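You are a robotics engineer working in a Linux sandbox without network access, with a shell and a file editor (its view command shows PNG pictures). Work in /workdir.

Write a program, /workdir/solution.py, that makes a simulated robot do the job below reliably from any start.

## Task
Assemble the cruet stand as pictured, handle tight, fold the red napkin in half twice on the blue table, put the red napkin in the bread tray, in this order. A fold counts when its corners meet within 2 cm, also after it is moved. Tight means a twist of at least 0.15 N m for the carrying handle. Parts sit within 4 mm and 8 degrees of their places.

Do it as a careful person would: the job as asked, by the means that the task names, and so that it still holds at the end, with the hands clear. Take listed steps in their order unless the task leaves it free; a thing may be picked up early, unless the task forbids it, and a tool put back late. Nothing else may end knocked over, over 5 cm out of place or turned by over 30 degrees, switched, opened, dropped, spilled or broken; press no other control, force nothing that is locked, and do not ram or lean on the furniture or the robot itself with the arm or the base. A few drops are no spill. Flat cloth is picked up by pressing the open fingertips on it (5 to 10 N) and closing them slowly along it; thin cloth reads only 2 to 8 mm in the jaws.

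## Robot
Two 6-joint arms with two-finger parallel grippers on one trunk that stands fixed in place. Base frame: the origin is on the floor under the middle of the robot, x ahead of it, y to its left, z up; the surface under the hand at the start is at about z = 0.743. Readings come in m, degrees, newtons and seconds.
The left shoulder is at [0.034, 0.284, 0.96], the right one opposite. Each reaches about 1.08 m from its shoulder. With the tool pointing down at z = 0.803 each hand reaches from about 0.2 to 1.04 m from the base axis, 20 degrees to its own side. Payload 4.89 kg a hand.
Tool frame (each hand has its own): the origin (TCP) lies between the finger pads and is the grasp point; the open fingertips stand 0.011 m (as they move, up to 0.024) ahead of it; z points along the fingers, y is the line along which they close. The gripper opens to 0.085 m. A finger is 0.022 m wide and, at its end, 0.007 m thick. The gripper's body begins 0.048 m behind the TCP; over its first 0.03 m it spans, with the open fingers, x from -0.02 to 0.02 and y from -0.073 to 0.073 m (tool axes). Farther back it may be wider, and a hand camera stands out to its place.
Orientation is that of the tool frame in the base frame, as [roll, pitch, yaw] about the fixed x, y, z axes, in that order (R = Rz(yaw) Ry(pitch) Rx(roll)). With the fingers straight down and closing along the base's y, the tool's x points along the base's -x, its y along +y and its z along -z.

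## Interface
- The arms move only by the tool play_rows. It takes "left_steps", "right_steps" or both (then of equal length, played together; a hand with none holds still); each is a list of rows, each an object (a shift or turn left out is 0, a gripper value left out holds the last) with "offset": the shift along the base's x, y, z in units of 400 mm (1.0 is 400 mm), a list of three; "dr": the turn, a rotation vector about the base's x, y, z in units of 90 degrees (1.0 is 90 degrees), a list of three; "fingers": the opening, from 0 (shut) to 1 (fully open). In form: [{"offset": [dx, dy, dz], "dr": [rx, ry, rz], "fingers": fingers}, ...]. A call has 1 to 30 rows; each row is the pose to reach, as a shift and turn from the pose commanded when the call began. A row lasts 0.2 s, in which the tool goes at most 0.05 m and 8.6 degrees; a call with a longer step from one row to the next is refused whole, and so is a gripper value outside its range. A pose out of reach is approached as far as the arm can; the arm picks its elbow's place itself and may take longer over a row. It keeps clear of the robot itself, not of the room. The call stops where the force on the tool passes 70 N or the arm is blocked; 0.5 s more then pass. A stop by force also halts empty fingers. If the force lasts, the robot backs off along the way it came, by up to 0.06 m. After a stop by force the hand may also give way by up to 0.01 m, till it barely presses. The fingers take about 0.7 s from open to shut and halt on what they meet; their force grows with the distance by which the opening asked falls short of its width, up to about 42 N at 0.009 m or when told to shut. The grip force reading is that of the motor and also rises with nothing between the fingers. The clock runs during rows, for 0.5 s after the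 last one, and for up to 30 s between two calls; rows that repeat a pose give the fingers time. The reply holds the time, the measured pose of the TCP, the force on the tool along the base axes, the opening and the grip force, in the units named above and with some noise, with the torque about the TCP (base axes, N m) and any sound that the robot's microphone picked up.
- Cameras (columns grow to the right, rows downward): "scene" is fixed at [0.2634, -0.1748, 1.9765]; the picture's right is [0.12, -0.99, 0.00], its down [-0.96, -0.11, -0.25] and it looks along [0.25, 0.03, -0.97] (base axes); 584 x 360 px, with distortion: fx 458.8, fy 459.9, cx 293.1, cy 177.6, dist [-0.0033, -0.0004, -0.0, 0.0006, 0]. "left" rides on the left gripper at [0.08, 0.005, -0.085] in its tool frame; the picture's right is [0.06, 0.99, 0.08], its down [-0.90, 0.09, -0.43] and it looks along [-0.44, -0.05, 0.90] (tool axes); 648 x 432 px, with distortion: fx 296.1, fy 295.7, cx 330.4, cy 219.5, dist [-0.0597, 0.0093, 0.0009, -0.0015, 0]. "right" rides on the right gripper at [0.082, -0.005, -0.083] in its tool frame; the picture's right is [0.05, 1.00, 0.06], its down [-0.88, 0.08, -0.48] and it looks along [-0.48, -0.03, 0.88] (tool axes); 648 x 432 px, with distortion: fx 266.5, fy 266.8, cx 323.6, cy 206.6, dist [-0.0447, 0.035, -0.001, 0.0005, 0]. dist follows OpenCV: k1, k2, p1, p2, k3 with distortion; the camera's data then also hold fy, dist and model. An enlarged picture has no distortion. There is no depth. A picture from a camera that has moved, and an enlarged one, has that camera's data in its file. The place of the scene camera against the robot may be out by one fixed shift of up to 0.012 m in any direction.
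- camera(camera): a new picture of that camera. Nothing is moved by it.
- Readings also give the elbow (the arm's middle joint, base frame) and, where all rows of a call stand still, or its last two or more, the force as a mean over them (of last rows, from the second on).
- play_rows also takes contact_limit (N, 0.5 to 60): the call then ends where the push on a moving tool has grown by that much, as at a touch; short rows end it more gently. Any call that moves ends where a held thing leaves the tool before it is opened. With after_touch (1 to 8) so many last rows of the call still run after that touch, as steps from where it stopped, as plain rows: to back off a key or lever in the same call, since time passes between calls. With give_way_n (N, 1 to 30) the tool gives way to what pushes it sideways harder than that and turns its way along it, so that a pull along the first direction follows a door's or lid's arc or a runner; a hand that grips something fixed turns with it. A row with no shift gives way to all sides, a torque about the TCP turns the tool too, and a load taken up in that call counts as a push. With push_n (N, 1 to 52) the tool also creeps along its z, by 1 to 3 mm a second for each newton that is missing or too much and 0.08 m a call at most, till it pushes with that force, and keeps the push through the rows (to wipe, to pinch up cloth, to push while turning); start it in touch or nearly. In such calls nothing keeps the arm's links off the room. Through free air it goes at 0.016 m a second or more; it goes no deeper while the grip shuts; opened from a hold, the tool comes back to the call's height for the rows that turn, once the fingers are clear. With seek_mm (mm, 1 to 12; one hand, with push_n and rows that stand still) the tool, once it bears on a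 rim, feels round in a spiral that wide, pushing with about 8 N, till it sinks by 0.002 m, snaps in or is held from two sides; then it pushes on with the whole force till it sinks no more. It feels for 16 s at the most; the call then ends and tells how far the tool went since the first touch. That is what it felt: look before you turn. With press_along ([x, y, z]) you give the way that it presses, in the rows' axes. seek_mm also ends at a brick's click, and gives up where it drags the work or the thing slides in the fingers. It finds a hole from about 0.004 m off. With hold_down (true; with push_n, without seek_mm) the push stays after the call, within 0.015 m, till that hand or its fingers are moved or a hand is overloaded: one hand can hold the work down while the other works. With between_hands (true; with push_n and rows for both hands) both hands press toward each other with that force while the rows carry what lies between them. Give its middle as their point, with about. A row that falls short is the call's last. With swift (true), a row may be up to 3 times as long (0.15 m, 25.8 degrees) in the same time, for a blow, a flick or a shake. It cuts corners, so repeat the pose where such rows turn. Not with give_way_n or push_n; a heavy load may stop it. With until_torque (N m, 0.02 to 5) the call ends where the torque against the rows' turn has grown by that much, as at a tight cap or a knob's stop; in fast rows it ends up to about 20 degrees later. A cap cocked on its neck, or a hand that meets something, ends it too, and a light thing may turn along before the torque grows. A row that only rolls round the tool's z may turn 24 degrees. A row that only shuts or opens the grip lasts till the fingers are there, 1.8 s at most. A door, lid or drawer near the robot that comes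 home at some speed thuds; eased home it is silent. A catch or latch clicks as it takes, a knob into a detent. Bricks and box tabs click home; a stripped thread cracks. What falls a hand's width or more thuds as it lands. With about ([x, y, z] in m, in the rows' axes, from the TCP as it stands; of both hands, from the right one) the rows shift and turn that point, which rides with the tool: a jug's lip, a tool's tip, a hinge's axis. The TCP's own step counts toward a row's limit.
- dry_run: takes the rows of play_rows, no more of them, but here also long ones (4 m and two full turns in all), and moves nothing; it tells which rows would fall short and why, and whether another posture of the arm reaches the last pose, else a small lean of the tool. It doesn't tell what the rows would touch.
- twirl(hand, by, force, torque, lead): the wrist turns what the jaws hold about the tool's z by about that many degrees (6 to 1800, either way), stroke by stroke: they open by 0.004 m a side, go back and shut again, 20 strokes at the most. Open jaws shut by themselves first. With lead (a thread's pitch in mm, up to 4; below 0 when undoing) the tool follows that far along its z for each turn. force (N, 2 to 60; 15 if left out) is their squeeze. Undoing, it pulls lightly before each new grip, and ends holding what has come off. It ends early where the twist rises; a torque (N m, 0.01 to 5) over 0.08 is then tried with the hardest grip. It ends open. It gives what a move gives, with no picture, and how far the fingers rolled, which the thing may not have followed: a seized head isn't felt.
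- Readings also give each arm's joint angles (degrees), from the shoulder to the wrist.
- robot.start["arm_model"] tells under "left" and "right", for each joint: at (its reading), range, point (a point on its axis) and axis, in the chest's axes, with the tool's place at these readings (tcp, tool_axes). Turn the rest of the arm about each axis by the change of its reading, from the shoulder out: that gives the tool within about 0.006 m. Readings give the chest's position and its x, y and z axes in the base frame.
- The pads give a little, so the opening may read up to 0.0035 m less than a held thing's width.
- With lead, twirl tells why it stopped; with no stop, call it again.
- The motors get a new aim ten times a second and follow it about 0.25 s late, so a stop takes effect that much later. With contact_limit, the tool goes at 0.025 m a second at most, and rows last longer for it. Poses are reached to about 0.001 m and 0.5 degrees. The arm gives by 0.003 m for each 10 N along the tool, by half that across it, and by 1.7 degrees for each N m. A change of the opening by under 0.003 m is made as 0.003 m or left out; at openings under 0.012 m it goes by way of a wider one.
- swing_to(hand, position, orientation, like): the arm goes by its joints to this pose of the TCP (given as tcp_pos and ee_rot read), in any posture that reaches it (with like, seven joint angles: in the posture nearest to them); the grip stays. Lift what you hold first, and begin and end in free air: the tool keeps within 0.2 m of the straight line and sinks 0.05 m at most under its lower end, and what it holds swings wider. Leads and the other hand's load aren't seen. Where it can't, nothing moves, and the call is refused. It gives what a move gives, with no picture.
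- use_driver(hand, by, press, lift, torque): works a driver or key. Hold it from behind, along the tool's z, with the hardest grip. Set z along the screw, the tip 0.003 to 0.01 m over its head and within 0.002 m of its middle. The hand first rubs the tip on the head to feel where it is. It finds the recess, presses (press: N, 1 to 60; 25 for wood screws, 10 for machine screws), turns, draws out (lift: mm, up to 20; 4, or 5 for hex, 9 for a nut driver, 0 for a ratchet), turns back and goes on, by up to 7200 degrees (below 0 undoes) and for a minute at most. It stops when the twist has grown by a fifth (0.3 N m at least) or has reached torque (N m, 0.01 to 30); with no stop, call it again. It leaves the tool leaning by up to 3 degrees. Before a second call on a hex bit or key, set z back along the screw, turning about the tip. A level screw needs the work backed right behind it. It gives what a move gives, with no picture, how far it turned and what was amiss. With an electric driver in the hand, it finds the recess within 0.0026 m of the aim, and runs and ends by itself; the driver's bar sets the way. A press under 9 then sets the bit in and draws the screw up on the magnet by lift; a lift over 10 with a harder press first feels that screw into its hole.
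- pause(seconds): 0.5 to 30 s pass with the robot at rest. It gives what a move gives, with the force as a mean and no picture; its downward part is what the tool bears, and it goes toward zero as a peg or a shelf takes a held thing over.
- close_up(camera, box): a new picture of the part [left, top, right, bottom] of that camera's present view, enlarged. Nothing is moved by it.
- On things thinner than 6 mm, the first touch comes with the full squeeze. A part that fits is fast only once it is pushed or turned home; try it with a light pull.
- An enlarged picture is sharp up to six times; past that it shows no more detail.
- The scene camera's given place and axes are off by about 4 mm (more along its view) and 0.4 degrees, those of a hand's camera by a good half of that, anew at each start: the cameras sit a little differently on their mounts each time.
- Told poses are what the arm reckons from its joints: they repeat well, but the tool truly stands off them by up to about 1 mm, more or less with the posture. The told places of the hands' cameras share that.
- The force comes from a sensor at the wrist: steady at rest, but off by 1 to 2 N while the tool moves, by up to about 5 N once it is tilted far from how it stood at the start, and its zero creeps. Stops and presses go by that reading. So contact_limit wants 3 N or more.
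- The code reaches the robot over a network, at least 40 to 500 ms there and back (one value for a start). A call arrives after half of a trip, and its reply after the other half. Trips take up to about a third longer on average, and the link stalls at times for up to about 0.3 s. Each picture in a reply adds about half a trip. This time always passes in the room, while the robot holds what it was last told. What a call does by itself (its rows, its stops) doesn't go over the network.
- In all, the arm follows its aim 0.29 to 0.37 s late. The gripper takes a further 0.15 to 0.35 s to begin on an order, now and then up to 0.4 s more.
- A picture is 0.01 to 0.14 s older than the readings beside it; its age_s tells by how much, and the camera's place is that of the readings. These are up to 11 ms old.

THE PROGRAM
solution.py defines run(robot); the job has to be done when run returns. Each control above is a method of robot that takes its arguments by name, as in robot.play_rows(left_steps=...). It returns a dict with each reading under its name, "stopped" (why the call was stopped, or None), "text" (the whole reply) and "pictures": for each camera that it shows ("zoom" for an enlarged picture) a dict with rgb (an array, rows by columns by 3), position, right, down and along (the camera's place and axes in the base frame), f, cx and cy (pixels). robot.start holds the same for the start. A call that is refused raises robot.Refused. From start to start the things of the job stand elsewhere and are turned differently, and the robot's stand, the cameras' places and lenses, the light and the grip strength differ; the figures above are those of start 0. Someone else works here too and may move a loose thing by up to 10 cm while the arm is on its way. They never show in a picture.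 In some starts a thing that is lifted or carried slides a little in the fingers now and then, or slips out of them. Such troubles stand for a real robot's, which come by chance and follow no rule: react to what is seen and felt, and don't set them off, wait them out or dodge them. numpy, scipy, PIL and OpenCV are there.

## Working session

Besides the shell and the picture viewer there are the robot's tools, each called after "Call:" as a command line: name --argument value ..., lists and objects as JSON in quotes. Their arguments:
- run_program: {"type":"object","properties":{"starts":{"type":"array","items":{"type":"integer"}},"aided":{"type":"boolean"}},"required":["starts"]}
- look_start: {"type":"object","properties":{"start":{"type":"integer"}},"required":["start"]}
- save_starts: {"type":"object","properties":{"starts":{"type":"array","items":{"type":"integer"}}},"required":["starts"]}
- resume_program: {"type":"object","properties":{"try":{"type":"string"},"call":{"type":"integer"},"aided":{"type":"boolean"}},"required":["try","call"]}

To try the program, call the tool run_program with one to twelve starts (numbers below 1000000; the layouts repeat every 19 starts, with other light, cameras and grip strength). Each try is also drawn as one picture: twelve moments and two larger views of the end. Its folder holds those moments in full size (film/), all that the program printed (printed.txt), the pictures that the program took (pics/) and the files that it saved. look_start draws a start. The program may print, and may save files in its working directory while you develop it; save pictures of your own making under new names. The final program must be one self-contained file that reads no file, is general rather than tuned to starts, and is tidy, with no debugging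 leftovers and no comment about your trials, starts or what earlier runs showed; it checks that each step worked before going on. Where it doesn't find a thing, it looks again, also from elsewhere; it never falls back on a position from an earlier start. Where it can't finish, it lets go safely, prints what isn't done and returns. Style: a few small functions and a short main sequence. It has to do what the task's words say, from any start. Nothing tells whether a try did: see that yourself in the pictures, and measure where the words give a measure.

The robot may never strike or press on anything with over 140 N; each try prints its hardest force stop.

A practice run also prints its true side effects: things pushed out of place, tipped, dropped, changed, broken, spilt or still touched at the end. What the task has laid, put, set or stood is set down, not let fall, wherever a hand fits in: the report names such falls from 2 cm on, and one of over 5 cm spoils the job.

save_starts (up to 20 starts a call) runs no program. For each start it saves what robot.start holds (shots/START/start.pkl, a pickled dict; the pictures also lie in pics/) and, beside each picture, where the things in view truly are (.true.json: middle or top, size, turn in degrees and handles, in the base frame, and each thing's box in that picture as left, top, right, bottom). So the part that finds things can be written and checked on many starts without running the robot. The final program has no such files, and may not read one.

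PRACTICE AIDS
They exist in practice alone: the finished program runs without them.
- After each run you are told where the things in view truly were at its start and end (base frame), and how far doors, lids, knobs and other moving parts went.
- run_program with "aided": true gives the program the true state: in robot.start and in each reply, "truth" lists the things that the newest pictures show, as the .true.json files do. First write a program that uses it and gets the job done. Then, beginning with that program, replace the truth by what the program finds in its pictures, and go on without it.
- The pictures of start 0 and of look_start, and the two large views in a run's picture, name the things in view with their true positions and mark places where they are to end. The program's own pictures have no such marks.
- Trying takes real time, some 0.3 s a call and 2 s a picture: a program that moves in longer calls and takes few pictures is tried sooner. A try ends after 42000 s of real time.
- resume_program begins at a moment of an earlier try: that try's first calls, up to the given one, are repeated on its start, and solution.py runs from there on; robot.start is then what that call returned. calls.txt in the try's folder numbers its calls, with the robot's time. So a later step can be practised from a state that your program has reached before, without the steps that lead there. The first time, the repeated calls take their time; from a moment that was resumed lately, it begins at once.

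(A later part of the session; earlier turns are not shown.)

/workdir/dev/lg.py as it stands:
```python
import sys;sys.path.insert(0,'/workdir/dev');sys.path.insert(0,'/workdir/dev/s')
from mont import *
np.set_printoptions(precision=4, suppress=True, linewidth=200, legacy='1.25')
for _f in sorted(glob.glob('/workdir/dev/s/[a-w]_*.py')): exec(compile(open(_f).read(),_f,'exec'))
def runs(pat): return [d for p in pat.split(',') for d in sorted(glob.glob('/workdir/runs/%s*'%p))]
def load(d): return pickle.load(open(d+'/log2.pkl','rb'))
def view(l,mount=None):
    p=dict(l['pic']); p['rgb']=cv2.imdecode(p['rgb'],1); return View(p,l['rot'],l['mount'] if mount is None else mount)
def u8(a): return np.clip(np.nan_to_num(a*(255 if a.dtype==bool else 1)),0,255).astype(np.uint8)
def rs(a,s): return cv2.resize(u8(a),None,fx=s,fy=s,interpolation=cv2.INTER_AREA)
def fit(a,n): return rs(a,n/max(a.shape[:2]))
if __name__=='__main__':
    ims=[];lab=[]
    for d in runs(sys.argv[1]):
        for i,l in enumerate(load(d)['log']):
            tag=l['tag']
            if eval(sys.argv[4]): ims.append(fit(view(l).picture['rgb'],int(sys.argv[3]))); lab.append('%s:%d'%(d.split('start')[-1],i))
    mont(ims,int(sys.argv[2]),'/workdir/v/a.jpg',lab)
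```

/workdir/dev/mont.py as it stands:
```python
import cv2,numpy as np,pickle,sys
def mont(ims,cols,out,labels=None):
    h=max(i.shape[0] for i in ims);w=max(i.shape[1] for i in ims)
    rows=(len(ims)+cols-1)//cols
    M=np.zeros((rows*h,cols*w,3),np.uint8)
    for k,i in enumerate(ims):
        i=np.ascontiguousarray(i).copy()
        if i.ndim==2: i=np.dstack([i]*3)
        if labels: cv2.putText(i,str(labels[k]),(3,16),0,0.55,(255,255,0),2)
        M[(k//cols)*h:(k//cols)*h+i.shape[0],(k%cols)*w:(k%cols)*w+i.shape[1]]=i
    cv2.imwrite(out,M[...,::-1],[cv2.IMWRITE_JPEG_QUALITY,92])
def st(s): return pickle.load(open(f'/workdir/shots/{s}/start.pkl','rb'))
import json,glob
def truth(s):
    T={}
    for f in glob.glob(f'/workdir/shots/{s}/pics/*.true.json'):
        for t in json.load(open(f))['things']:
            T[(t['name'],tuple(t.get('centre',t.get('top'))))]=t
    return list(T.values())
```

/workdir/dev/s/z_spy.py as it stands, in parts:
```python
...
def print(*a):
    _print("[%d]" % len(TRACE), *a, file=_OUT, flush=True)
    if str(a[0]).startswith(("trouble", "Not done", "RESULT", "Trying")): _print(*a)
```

```bash
cd /workdir; for d in runs/026_start{38,40}; do echo == $d; cut -c1-260 $d/out.txt; done
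```

```text
== runs/026_start38
[57] [('vinegar cruet', array([0.5215, 0.0639, 0.7428])), ('oil cruet', array([0.5168, 0.2381, 0.7428])), ('paprika pot', array([0.7451, 0.2571, 0.7428])), ('cork', array([0.5494, 0.1434, 0.7428])), ('cork', array([0.6021, 0.0986, 0.7428])), ('handle', array([
[61] ('handle', 0, 0, 0, array([0.015]), 0.015)
[65] carry 0.05703969315711144
[70] short 0.0001327636503196672 [1.1, 0.5, -0.5] None
[71] pushed -0.00036723634968038876 [-1.4, 1.3, 8.2] None
[72] stroke 16 [0.725, 0.1299, 0.8879] [-0.03, 0.17, 0.03] None
[77] stroke 30 [0.7239, 0.1295, 0.8879] [-0.03, 0.25, 0.03] None
[82] stroke 30 [0.7237, 0.1292, 0.8884] [-0.31, 0.15, 0.03] None
[87] stroke 30 [0.7248, 0.1283, 0.8882] [0.07, -0.1, -0.13] stopped in row 24 (left hand): the torque grew by the amount asked; the commanded pose is now the measured one
[93] stroke 30 [0.723, 0.1307, 0.8892] [-0.24, 0.18, -0.09] stopped in row 3 (left hand): the torque grew by the amount asked; the commanded pose is now the measured one
[98] stroke 30 [0.7235, 0.1313, 0.8889] [-0.06, 0.06, -0.07] stopped in row 3 (left hand): the torque grew by the amount asked; the commanded pose is now the measured one
[103] stroke 30 [0.7234, 0.1314, 0.8889] [-0.08, 0.04, -0.06] stopped in row 3 (left hand): the torque grew by the amount asked; the commanded pose is now the measured one
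[108] stroke 30 [0.7235, 0.1323, 0.8887] [-0.19, -0.08, -0.11] stopped in row 3 (left hand): the torque grew by the amount asked; the commanded pose is now the measured one
[112] trouble: the handle does not get tight 221.1 None
[140] trouble: the handle is not found 259.5 None
[169] trouble: the handle is not found 299.2 None
[169] Not done: the handle is not found
== runs/026_start40
[61] [('vinegar cruet', array([0.4895, 0.5116, 0.7498])), ('oil cruet', array([0.7056, 0.5212, 0.7498])), ('paprika pot', array([0.549 , 0.2833, 0.7498])), ('salt pot', array([0.5656, 0.4275, 0.7498])), ('cork', array([0.4885, 0.2649, 0.7498])), ('cork', array
[65] ('handle', 0, 0, 0, array([0.015]), 0.015)
[69] carry 0.058670125914045745
[74] short 8.303500392869978e-05 [0.7, 0.0, -0.7] None
[75] pushed -0.00021746941017042332 [1.8, -0.7, 6.6] None
[76] stroke 14 [0.6867, 0.369, 0.8999] [0.09, 0.18, 0.03] None
[81] stroke 30 [0.688, 0.3703, 0.9008] [0.04, 0.26, 0.03] None
[86] stroke 30 [0.6879, 0.3703, 0.9019] [0.05, 0.13, 0.04] None
[91] stroke 30 [0.6873, 0.3698, 0.9015] [0.08, 0.05, -0.18] stopped in row 27 (left hand): the torque grew by the amount asked; the commanded pose is now the measured one
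[97] stroke 30 [0.6879, 0.3698, 0.9018] [0.13, -0.12, -0.18] stopped in row 3 (left hand): the torque grew by the amount asked; the commanded pose is now the measured one
[102] stroke 30 [0.6879, 0.3699, 0.9018] [0.09, -0.07, -0.15] stopped in row 2 (left hand): the torque grew by the amount asked; the commanded pose is now the measured one
[107] stroke 30 [0.6882, 0.3698, 0.9014] [0.09, 0.01, -0.17] stopped in row 3 (left hand): the torque grew by the amount asked; the commanded pose is now the measured one
[112] stroke 30 [0.6883, 0.3699, 0.9019] [0.19, -0.2, -0.19] stopped in row 2 (left hand): the torque grew by the amount asked; the commanded pose is now the measured one
[116] trouble: the handle does not get tight 205.2 None
[146] trouble: the handle is not found 244.7 None
[175] trouble: the handle is not found 279.1 None
[175] Not done: the handle is not found
```

```bash
cd /workdir && cat > dev/tr.py <<'E'
from lg import *
d=runs(sys.argv[1])[0]; T=load(d)['trace']; names=sys.argv[4].split(',') if len(sys.argv)>4 else []
for i in range(int(sys.argv[2]),min(len(T),int(sys.argv[3]))+1):
    t=T[i-1]; s=t['state']
    if t['name'] in ('camera','close_up') and not names: continue
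    o=[]
    for h in t['hands']: o+=[h[0],s[h+'_tcp_pos'],np.round(s[h+'_contact_force']).astype(int),s[h+'_gripper_width']]
    print(i,s['t'],t['who'].split('/')[-1],*o,(s['stopped'] or '')[:70],[e[:110] for e in t['extra'] if not e.startswith('stopped')] if t['hands'] else '',*[(x['centre'],x['tilt']) for n in names for k in t['truth'] if n in k for x in t['truth'][k]])
E
python dev/tr.py 026_start44 58 66 handle; cut -c1-100 runs/026_start44/out.txt; python dev/lg.py 026 13 150 "'examine' in tag and l['call']<(100 if '44' in d else 62)"
```

```text
58 83.2 look_down l [0.7319, 0.075, 0.9641] [0 0 0] 0.0852  [] ([0.684, 0.194, 0.806], 0)
59 83.2 look_down   ([0.684, 0.194, 0.806], 0)
60 84.9 look_down l [0.746, 0.1992, 0.9633] [-1 -1  0] 0.0852  [] ([0.684, 0.194, 0.806], 0)
61 84.9 look_down   ([0.684, 0.194, 0.806], 0)
62 86.2 look_down l [0.675, 0.2136, 0.9638] [0 0 1] 0.0852  [] ([0.684, 0.194, 0.806], 0)
63 86.2 look_down   ([0.684, 0.194, 0.806], 0)
64 88.4 look_down l [0.8762, 0.1468, 0.9775] [0 0 0] 0.0852  [] ([0.684, 0.194, 0.806], 0)
65 88.4 look_down   ([0.684, 0.194, 0.806], 0)
66 90.5 look_down l [0.8968, 0.356, 0.9701] [ 0 -1  0] 0.0852  [] ([0.684, 0.194, 0.806], 0)
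[63] [('cork', array([0.6042, 0.1932, 0.7376])), ('cork', array([0.648 , 0.3316, 0.7376])), ('handle
[67] ('handle', 0, 0, 0, array([0.015]), 0.015)
[71] trouble: the handle is not in the fingers 97.9 None
[109] trouble: the handle is no longer where it was 136.6 None
[150] ('handle', 0, 0, 0, array([0.015]), 0.015)
[154] trouble: the handle is not in the fingers 186.6 None
[154] Not done: the handle is not in the fingers
```

View /workdir/v/a.jpg

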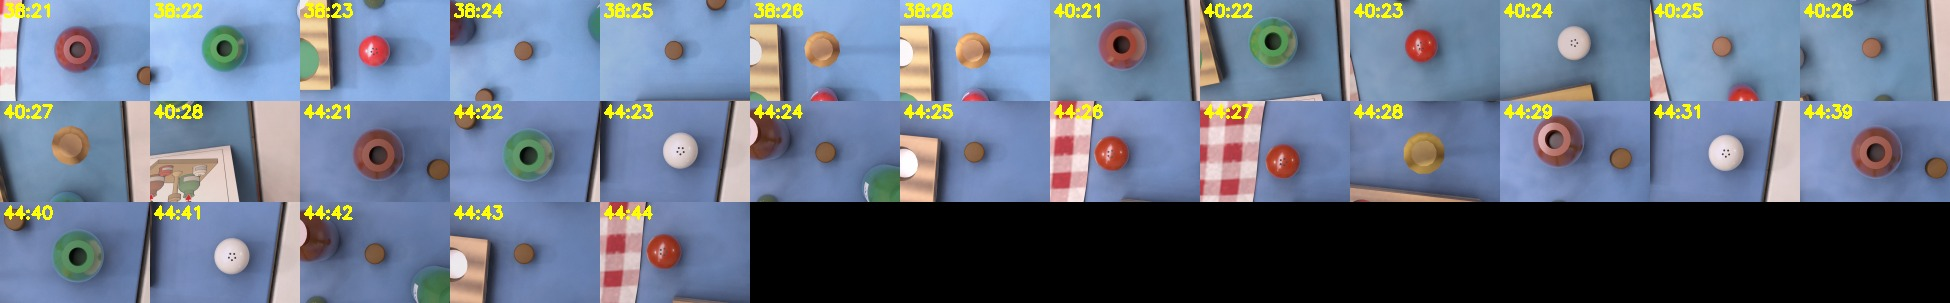

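```bash
cd /workdir && ls && ls dev dev/s && wc -l dev/s/* && cat dev/mk.sh && cat dev/s/a_core.py
```

```text
dev
pics
runs
shots
solution.py
start0
v
dev:
base.py
c2.py
c3.py
c4.py
cloth.py
e1.py
e10.py
e11.py
e12.py
e2.py
e3.py
e4.py
e5.py
e6.py
e7.py
e8.py
e9.py
ids.py
lg.py
mk.sh
mkid.py
mont.py
mounts.pkl
s
show.py
shown.py
t1.py
t2.py
t3.py
t4.py
tr.py

dev/s:
a_core.py
b_see.py
c_table.py
d_kit.py
x_collect.py
x_main.py
z_spy.py
  220 dev/s/a_core.py
  136 dev/s/b_see.py
   82 dev/s/c_table.py
  332 dev/s/d_kit.py
   27 dev/s/x_collect.py
   11 dev/s/x_main.py
   35 dev/s/z_spy.py
  843 total
cd /workdir; cat dev/s/[a-w]_*.py dev/s/${1:-x_main}.py dev/s/z_spy.py > solution.py; python -m pyflakes solution.py 2>/dev/null | head; python -c "import ast;ast.parse(open('solution.py').read())"
"""Assemble the cruet stand, fold the napkin twice and lay it in the bread tray."""
from collections import namedtuple

import cv2
import numpy as np
from scipy import ndimage
from scipy.optimize import least_squares
from scipy.spatial.transform import Rotation

UP = np.array([0.0, 0.0, 1.0])
SIDE = {"left": 1, "right": -1}
OPEN = 0.085
Pose = namedtuple("Pose", "pos rot width", defaults=[None])


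class Failed(Exception):
    """A step did not work."""


# ---------------------------------------------------------------- geometry

def turn(axis, degrees):
    return Rotation.from_euler(axis, degrees, degrees=True).as_matrix()


def heading(vector):
    return np.degrees(np.arctan2(vector[1], vector[0]))


def towards(degrees):
    """Level unit vectors of these headings."""
    angle = np.radians(degrees)
    return np.stack([np.cos(angle), np.sin(angle), 0 * angle], -1)


def level(vector):
    return towards(heading(vector))


def span(vector):
    """Level length."""
    return np.linalg.norm(np.asarray(vector)[..., :2], axis=-1)


def wrap(degrees, period=360):
    return (degrees + period / 2) % period - period / 2


def at_height(point, z):
    return np.array([point[0], point[1], z])


def tool(yaw, lean=0.0):
    """Fingers down, the camera opposite to yaw, the wrist leaning to the camera's side."""
    return turn("z", yaw) @ turn("y", 180 - lean)


def tip_lead(width):
    """How far the fingertips stand ahead of the TCP."""
    return np.interp(width, [0, 0.02, 0.04, 0.06, 0.075, OPEN],
                     [0.024, 0.0238, 0.0222, 0.0187, 0.0148, 0.011])


def tips_at(point, rot, width=None):
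    return Pose(point - tip_lead(width or 0) * rot[:, 2], rot, width)


def posture(hand, pose):
    """The last joint's angle at a pose, and how much more the arm could stretch."""
    wrist = pose.pos - 0.243 * pose.rot[:, 2] - [0.06, 0.42 * SIDE[hand], 0.96]
    swing = np.degrees(np.arcsin(min(1, 0.133 / span(wrist))))
    across = towards(heading(wrist) + SIDE[hand] * swing + 90)
    link = np.cross(pose.rot[:, 2], across)
    arm = wrist - (wrist @ across) * across - 0.1 * link / np.linalg.norm(link)
    return wrap(90 - heading(across @ pose.rot)), 0.815 - np.linalg.norm(arm)


def within_reach(hand, pose):
    angle, slack = posture(hand, pose)
    return abs(angle) < 168 and slack > 0.004


def blend(hand, start, end):
    """Poses between two, rolling the way that the wrist allows, and the angle turned."""
    axis = np.cross(start.rot[:, 2], end.rot[:, 2])
    tilt = np.arctan2(np.linalg.norm(axis), start.rot[:, 2] @ end.rot[:, 2])
    axis *= tilt / max(np.linalg.norm(axis), 1e-9)

    def tilted(share):
        return Rotation.from_rotvec(share * axis).as_matrix() @ start.rot

    joint = posture(hand, end)[0] - posture(hand, start)[0]
    roll = joint + wrap(heading(end.rot[:, 0] @ tilted(1)) - joint)

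    def between(share):
        return Pose(start.pos + share * (end.pos - start.pos),
                    tilted(share) @ turn("z", share * roll), end.width)

    return between, np.hypot(np.degrees(tilt), roll)


# ---------------------------------------------------------------- robot

class View:
    """A hand camera's picture, with a correction for how the camera sits on the hand."""

    def __init__(self, picture, rot, mount):
        self.picture, self.rot = picture, rot
        self.eye = picture["position"] + rot @ mount[:3]
        axes = np.array([picture[name] for name in ("right", "down", "along")])
        self.axes = Rotation.from_rotvec(rot @ mount[3:]).apply(axes)

    def pixels(self, points):
        lens = self.picture
        x, y, depth = np.moveaxis((points - self.eye) @ self.axes.T, -1, 0)
        x, y = np.clip([x, y] / np.maximum(depth, 1e-3), -2, 2)
        k1, k2, p1, p2, k3 = lens.get("dist", np.zeros(5))
        r = x * x + y * y
        gain = 1 + r * (k1 + r * (k2 + r * k3)) + 2 * p1 * y + 2 * p2 * x
        return (lens["cx"] + lens["f"] * (x * gain + p2 * r),
                lens["cy"] + lens.get("fy", lens["f"]) * (y * gain + p1 * r))

    def colours(self, points):
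        """Colours seen at a 2-D array of points; NaN outside the picture."""
        columns, rows = np.float32(self.pixels(points))
        return cv2.remap(np.float32(self.picture["rgb"]), columns, rows, cv2.INTER_LINEAR,
                         borderValue=(np.nan,) * 3)


class Rig:
    """The robot with its latest readings."""

    def __init__(self, robot):
        self.robot = robot
        self.state = dict(robot.start)
        self.mount = {hand: np.zeros(6) for hand in SIDE}
        self.first = {hand: (self.look(hand), self.pose(hand)) for hand in SIDE}

    def call(self, name, **arguments):
        reply = getattr(self.robot, name)(**arguments)
        self.state.update(reply)
        return reply

    def pose(self, hand):
        return Pose(np.array(self.state[hand + "_tcp_pos"]),
                    turn("xyz", self.state[hand + "_ee_rot"]))

    def width(self, hand):
        return self.state[hand + "_gripper_width"]

    def eye(self, hand):
        """The camera's place in the tool frame."""
        view, pose = self.first[hand]
        return (view.eye - pose.pos) @ pose.rot

    def look(self, hand, point=None, radius=None):
        """A picture from a hand, enlarged round a point if one is given."""
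        if point is None:
            picture = self.call("camera", camera=hand)["pictures"][hand]
        else:
            (view, then), now = self.first[hand], self.pose(hand)
            point = then.pos + then.rot @ now.rot.T @ (point - now.pos)
            columns, rows = view.pixels(point + radius * np.r_[view.axes, -view.axes])
            height, width = view.picture["rgb"].shape[:2]
            box = np.clip([columns.min(), rows.min(), columns.max(), rows.max()],
                          0, [width, height] * 2).astype(int)
            picture = self.call("close_up", camera=hand, box=box.tolist())["pictures"]["zoom"]
        return View(picture, self.pose(hand).rot, self.mount[hand])

    def row(self, hand, pose):
        now = self.pose(hand)
        row = {"offset": ((pose.pos - now.pos) / 0.4).tolist(),
               "dr": (Rotation.from_matrix(pose.rot @ now.rot.T).as_rotvec() * 2 / np.pi).tolist()}
        if pose.width is not None:
            row["fingers"] = float(np.clip(pose.width / OPEN, 0, 1))
        return row

    def move(self, paths, step=0.04, **options):
        """Lead the hands together through their lists of poses; tells whether they arrived."""
        rows = [{hand: self.pose(hand) for hand in paths}]
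        for goals in zip(*paths.values()):
            legs, count = {}, 1
            for hand, goal in zip(paths, goals):
                legs[hand], angle = blend(hand, rows[-1][hand], goal)
                length = np.linalg.norm(goal.pos - rows[-1][hand].pos)
                count = max(count, int(np.ceil(max(length / step, angle / 7.2))))
            rows += [{hand: legs[hand]((i + 1) / count) for hand in paths} for i in range(count)]
        for first in range(1, len(rows), 30):
            chunk = rows[first:first + 30]
            steps = {hand + "_steps": [self.row(hand, row[hand]) for row in chunk]
                     for hand in paths}
            if self.call("play_rows", **steps, **options)["stopped"]:
                return False
            for hand, goal in chunk[-1].items():
                miss = self.row(hand, goal)
                if np.linalg.norm(miss["offset"]) > 0.02 or np.linalg.norm(miss["dr"]) > 0.015:
                    return False
        return True

    def go(self, hand, *poses, **options):
        return self.move({hand: poses}, **options)

    def shift(self, hand, offset, **options):
        now = self.pose(hand)
        return self.go(hand, Pose(now.pos + offset, now.rot), **options)

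    def grip(self, hands, *widths, **options):
        rows = [{"fingers": float(np.clip(width / OPEN, 0, 1))} for width in widths]
        return self.call("play_rows", **{hand + "_steps": rows for hand in hands}, **options)


def camera_over(rig, hand, eye, yaw, lean=0.0):
    """The pose that puts a hand's camera at a place, tilted outward if the reach asks for it."""
    outward = turn("z", heading(eye - [0.06, 0.42 * SIDE[hand], 0]))
    for tilt in range(0, 50, 5):
        rot = outward @ turn("y", -tilt) @ outward.T @ tool(yaw, lean)
        pose = Pose(eye - rot @ rig.eye(hand), rot)
        if posture(hand, pose)[1] > 0.015:
            break
    return pose
```

```bash
cd /workdir && cat dev/s/b_see.py dev/s/c_table.py
```

```text
# ---------------------------------------------------------------- seeing

CELL = 0.002


class Box(namedtuple("Box", "centre yaw size")):
    """A level rectangle; its size is given along its yaw and across it."""

    def point(self, ahead, left, up=0.0):
        local = np.stack(np.broadcast_arrays(ahead, left, up), -1)
        return self.centre + local @ turn("z", self.yaw).T

    def local(self, points):
        return (points - self.centre) @ turn("z", self.yaw)

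    def outside(self, points):
        """How far points lie outside; below zero within."""
        return np.max(abs(self.local(points)[..., :2]) - np.array(self.size) / 2, -1)

    def grid(self, cell=CELL):
        ahead, left = (np.arange(-side / 2, side / 2 + cell / 2, cell) for side in self.size)
        return self.point(ahead[:, None], left)


def log_colour(view, points):
    return np.log(view.colours(points) + 10)


def root_colour(view, points):
    return np.sqrt(view.colours(points)) / 5


def cover(view, points):
    """From 0 where a view shows the blue table to 1 where it shows anything else."""
    small = cv2.resize(view.picture["rgb"], (108, 72), interpolation=cv2.INTER_AREA)
    lit = np.log(small[small[..., 2] > 45] + 10.0)
    blueness = 2 * lit[:, 2] - lit[:, 0] - lit[:, 1]
    change = log_colour(view, points) - np.median(lit[blueness >= np.quantile(blueness, 0.75)], 0)
    unlike = np.maximum(change[..., :2].max(-1) - change[..., 2], -0.5 - change[..., 2])
    return np.clip(np.nan_to_num(unlike, nan=1) / 0.3 - 0.5, 0, 1)


def cover_all(views, points):
    """Where none of the views shows the table."""
    return np.min([ndimage.uniform_filter(cover(view, points), 2) for view in views], 0) > 0.5


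def scan(signal, view, points, normals, reach):
    """Offsets along the normals to the sharpest change of a signal, and how strong it is."""
    steps = np.linspace(-reach, reach, 61)
    values = np.atleast_3d(signal(view, points[:, None] + steps[:, None] * normals[:, None]))
    slope = np.nan_to_num(ndimage.gaussian_filter1d(values, 2, axis=1, order=1))
    slope = 5 * np.linalg.norm(slope, axis=-1)
    return steps[slope.argmax(1)], slope.max(1)


def robust_solve(matrix, values, noise):
    """A linear fit that ignores outliers, and the share of values that agree with it."""
    fit = least_squares(lambda x: matrix @ x - values, np.zeros(matrix.shape[1]),
                        loss="soft_l1", f_scale=noise)
    fit = least_squares(lambda x: matrix @ x - values, fit.x, loss="arctan", f_scale=noise)
    return fit.x, abs(fit.fun) < 2 * noise


def fit_box(view, box, reach, noise):
    """Fit a box to an outline on the blue table; gives the share of the outline found too."""
    for _ in range(2):
        normal = towards(np.repeat([0, 90, 180, 270], 30))
        along = np.tile(np.linspace(-0.42, 0.42, 30), 4) * (abs(normal[:, 1::-1]) @ box.size)
        local = normal * [*box.size, 0] / 2 + along[:, None] * np.cross(UP, normal)
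        offset, strength = scan(cover, view, box.point(*local.T),
                                normal @ turn("z", box.yaw).T, reach)
        matrix = np.c_[normal[:, :2], -along, abs(normal[:, :2]) @ box.size / 2]
        seen = strength > 0.3
        x, agrees = robust_solve(matrix * seen[:, None], offset * seen, noise)
        box = Box(box.point(*x[:2]), box.yaw + np.degrees(x[2]), (1 + x[3]) * np.array(box.size))
        reach = max(reach / 2, 6 * noise)
    return box, np.mean(agrees & seen)


def find_box(covered, allowed, grid, size, yaws):
    """The place where a box of about this size is filled and has the table all round it."""
    size, best = np.array(size), (-np.inf, None)
    offsets = Box(np.zeros(3), 0, [2 * CELL * (size.max() // CELL)] * 2).grid()
    for yaw in yaws:
        outside = Box(np.zeros(3), yaw, size).outside(offsets)
        within, border = outside < -0.006, abs(outside - 0.012) < 0.006
        score = cv2.filter2D(np.float32(covered), -1, 2 * within / within.sum() - border / border.sum())
        cell = np.unravel_index(np.argmax(score * allowed), score.shape)
        if score[cell] > best[0]:
            best = score[cell], Box(grid[cell], yaw, size)
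    return best[1]


def fit_circle(view, centre, radius, reach):
    """The level circle of this radius near a point, and the share of its rim that shows."""
    rim = towards(np.arange(0, 360, 7.5))
    places = Box(centre, 0, [2 * reach] * 2).grid(0.0007).reshape(-1, 1, 3)
    inner, outer = (root_colour(view, places + (radius + d) * rim) for d in (-0.0009, 0.0009))
    contrast = np.nan_to_num(np.linalg.norm(inner - outer, axis=-1))
    centre = places[np.minimum(contrast, 0.25).mean(1).argmax(), 0]
    offset, strength = scan(root_colour, view, centre + radius * rim, rim, 0.002)
    x, agrees = robust_solve(rim + UP, offset, 0.0003)
    share = np.mean(agrees & (strength > 0.06)) * (abs(x[2]) < 0.0011)
    return centre + at_height(x, 0), share


def on_plane(view, pixels, z):
    """Where the rays of these pixels meet a height."""
    lens = view.picture
    matrix = [[lens["f"], 0, lens["cx"]], [0, lens.get("fy", lens["f"]), lens["cy"]], [0, 0, 1]]
    flat = cv2.undistortPoints(pixels[:, None], np.array(matrix), np.array(lens["dist"]))[:, 0]
    rays = np.c_[flat, np.ones(len(flat))] @ view.axes
    return view.eye + rays * (z - view.eye[2]) / rays[:, 2:]


def fit_mount(views, napkin):
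    """The camera correction with which all views put the napkin's checks at the same places."""
    cell, patch = 0.001, napkin._replace(size=(0.28, 0.28))
    maps = [np.nan_to_num(log_colour(view, patch.grid(cell))[..., 1], nan=3) for view in views]
    maps = [np.uint8(128 + 120 * np.tanh(3 * (m - ndimage.gaussian_filter(m, 14)))) for m in maps]
    marks = cv2.goodFeaturesToTrack(maps[0], 120, 0.2, 15, blockSize=9)
    pixels = []
    for view, image in zip(views, maps):
        moved = cv2.calcOpticalFlowPyrLK(maps[0], image, marks, None, maxLevel=1)[0][:, 0]
        pixels.append(np.stack(view.pixels(patch.point(*(moved.T[::-1] * cell - 0.14))), -1))

    def scatter(mount):
        points = np.array([on_plane(View(view.picture, view.rot, mount), seen, patch.centre[2])
                           for view, seen in zip(views, pixels)])
        return np.r_[(points[1:] - points[0])[..., :2].ravel(), 0.03 * mount]

    mount = least_squares(scatter, np.zeros(6), loss="soft_l1", f_scale=0.0005).x
    return least_squares(scatter, mount, loss="cauchy", f_scale=0.0003).x


# ---------------------------------------------------------------- the table

NAPKIN = 0.323
ROUGH_HEIGHT = 0.743


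def require(done, complaint):
    if not done:
        raise Failed(complaint)


def rise(rig, hand, z):
    climb = z - rig.pose(hand).pos[2]
    if climb > 0.005:
        rig.shift(hand, climb * UP)


def park(rig, hand):
    rise(rig, hand, ROUGH_HEIGHT + 0.22)
    rig.go(hand, Pose(np.array([0.48, 0.45 * SIDE[hand], ROUGH_HEIGHT + 0.33]), tool(0)))


def look_down(rig, hand, point, height, radius=None, yaw=0.0, lean=-15.0):
    """A picture with the hand's camera right over a point."""
    pose = camera_over(rig, hand, point + height * UP, yaw, lean)
    rise(rig, hand, min(pose.pos[2], ROUGH_HEIGHT + 0.21))
    rig.go(hand, pose)
    require(np.linalg.norm(rig.pose(hand).pos - pose.pos) < 0.03, "a view cannot be reached")
    return rig.look(hand, point, radius) if radius else rig.look(hand)


def table_outline(covered, grid):
    """The rectangle round the largest blue area, its yaw pointing away from the robot."""
    blue = ndimage.binary_opening(~covered, iterations=2)
    labels, _ = ndimage.label(ndimage.binary_dilation(blue, iterations=8))
    points = grid[blue & (labels == np.bincount(labels[blue], minlength=1).argmax())]
    require(len(points) * CELL ** 2 > 0.1, "the blue table is not in view")
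    centre, size, angle = cv2.minAreaRect(np.float32(points[:, :2]))
    return Box(at_height(centre, grid[0, 0, 2]), wrap(angle, 90), np.sort(size))


def feel_height(rig, hand, point):
    """The height of the surface at a point, by a light touch."""
    rot = tool(0)
    require(rig.go(hand, tips_at(point + 0.22 * UP, rot, 0), tips_at(point + 0.03 * UP, rot, 0)),
            "the way down to the table is blocked")
    rig.call("play_rows", **{hand + "_steps": [{}] * 20}, push_n=5)
    z = rig.pose(hand).pos[2] - tip_lead(0)
    rig.go(hand, tips_at(point + 0.03 * UP, rot), tips_at(point + 0.2 * UP, rot, OPEN))
    return z


def calibrate(rig, hand, napkin):
    """Learn how a hand's camera sits from four views of the napkin."""
    views = [look_down(rig, hand, napkin.centre - 0.05 * towards(yaw), height, None, yaw, lean)
             for yaw, height, lean in ((0, 0.36, -20), (-120, 0.28, 0), (0, 0.28, 0), (120, 0.28, 0))]
    mount = fit_mount(views, napkin)
    if np.linalg.norm(mount[:3]) < 0.015 and np.linalg.norm(mount[3:]) < 0.03:
        rig.mount[hand] = mount


def find_table(rig):
    """The table's top and the napkin on it; calibrates both hand cameras."""
    views = [view for view, _ in rig.first.values()]
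    for x, y in ((0.6, 0.24), (0.68, 0.3)):
        rig.move({hand: [camera_over(rig, hand, np.array([x, y * side, ROUGH_HEIGHT + 0.45]), 0, -18)
                         ._replace(width=OPEN)] for hand, side in SIDE.items()})
        views += [rig.look(hand) for hand in SIDE]
    grid = Box(np.array([0.72, 0, ROUGH_HEIGHT]), 0, (1.0, 1.7)).grid()
    covered = cover_all(views, grid)
    table = table_outline(covered, grid)
    napkin = find_box(covered, table.outside(grid) < -0.1, grid, [NAPKIN] * 2, range(-44, 45, 4))
    park(rig, "left")
    z = feel_height(rig, "right", napkin.centre)
    napkin = napkin._replace(centre=at_height(napkin.centre, z + 0.001))
    calibrate(rig, "right", napkin)
    park(rig, "right")
    calibrate(rig, "left", napkin)
    table = table._replace(centre=at_height(table.centre, z - 0.001), size=table.size + 0.1)
    return table_outline(cover_all(views, table.grid()), table.grid()), napkin
```

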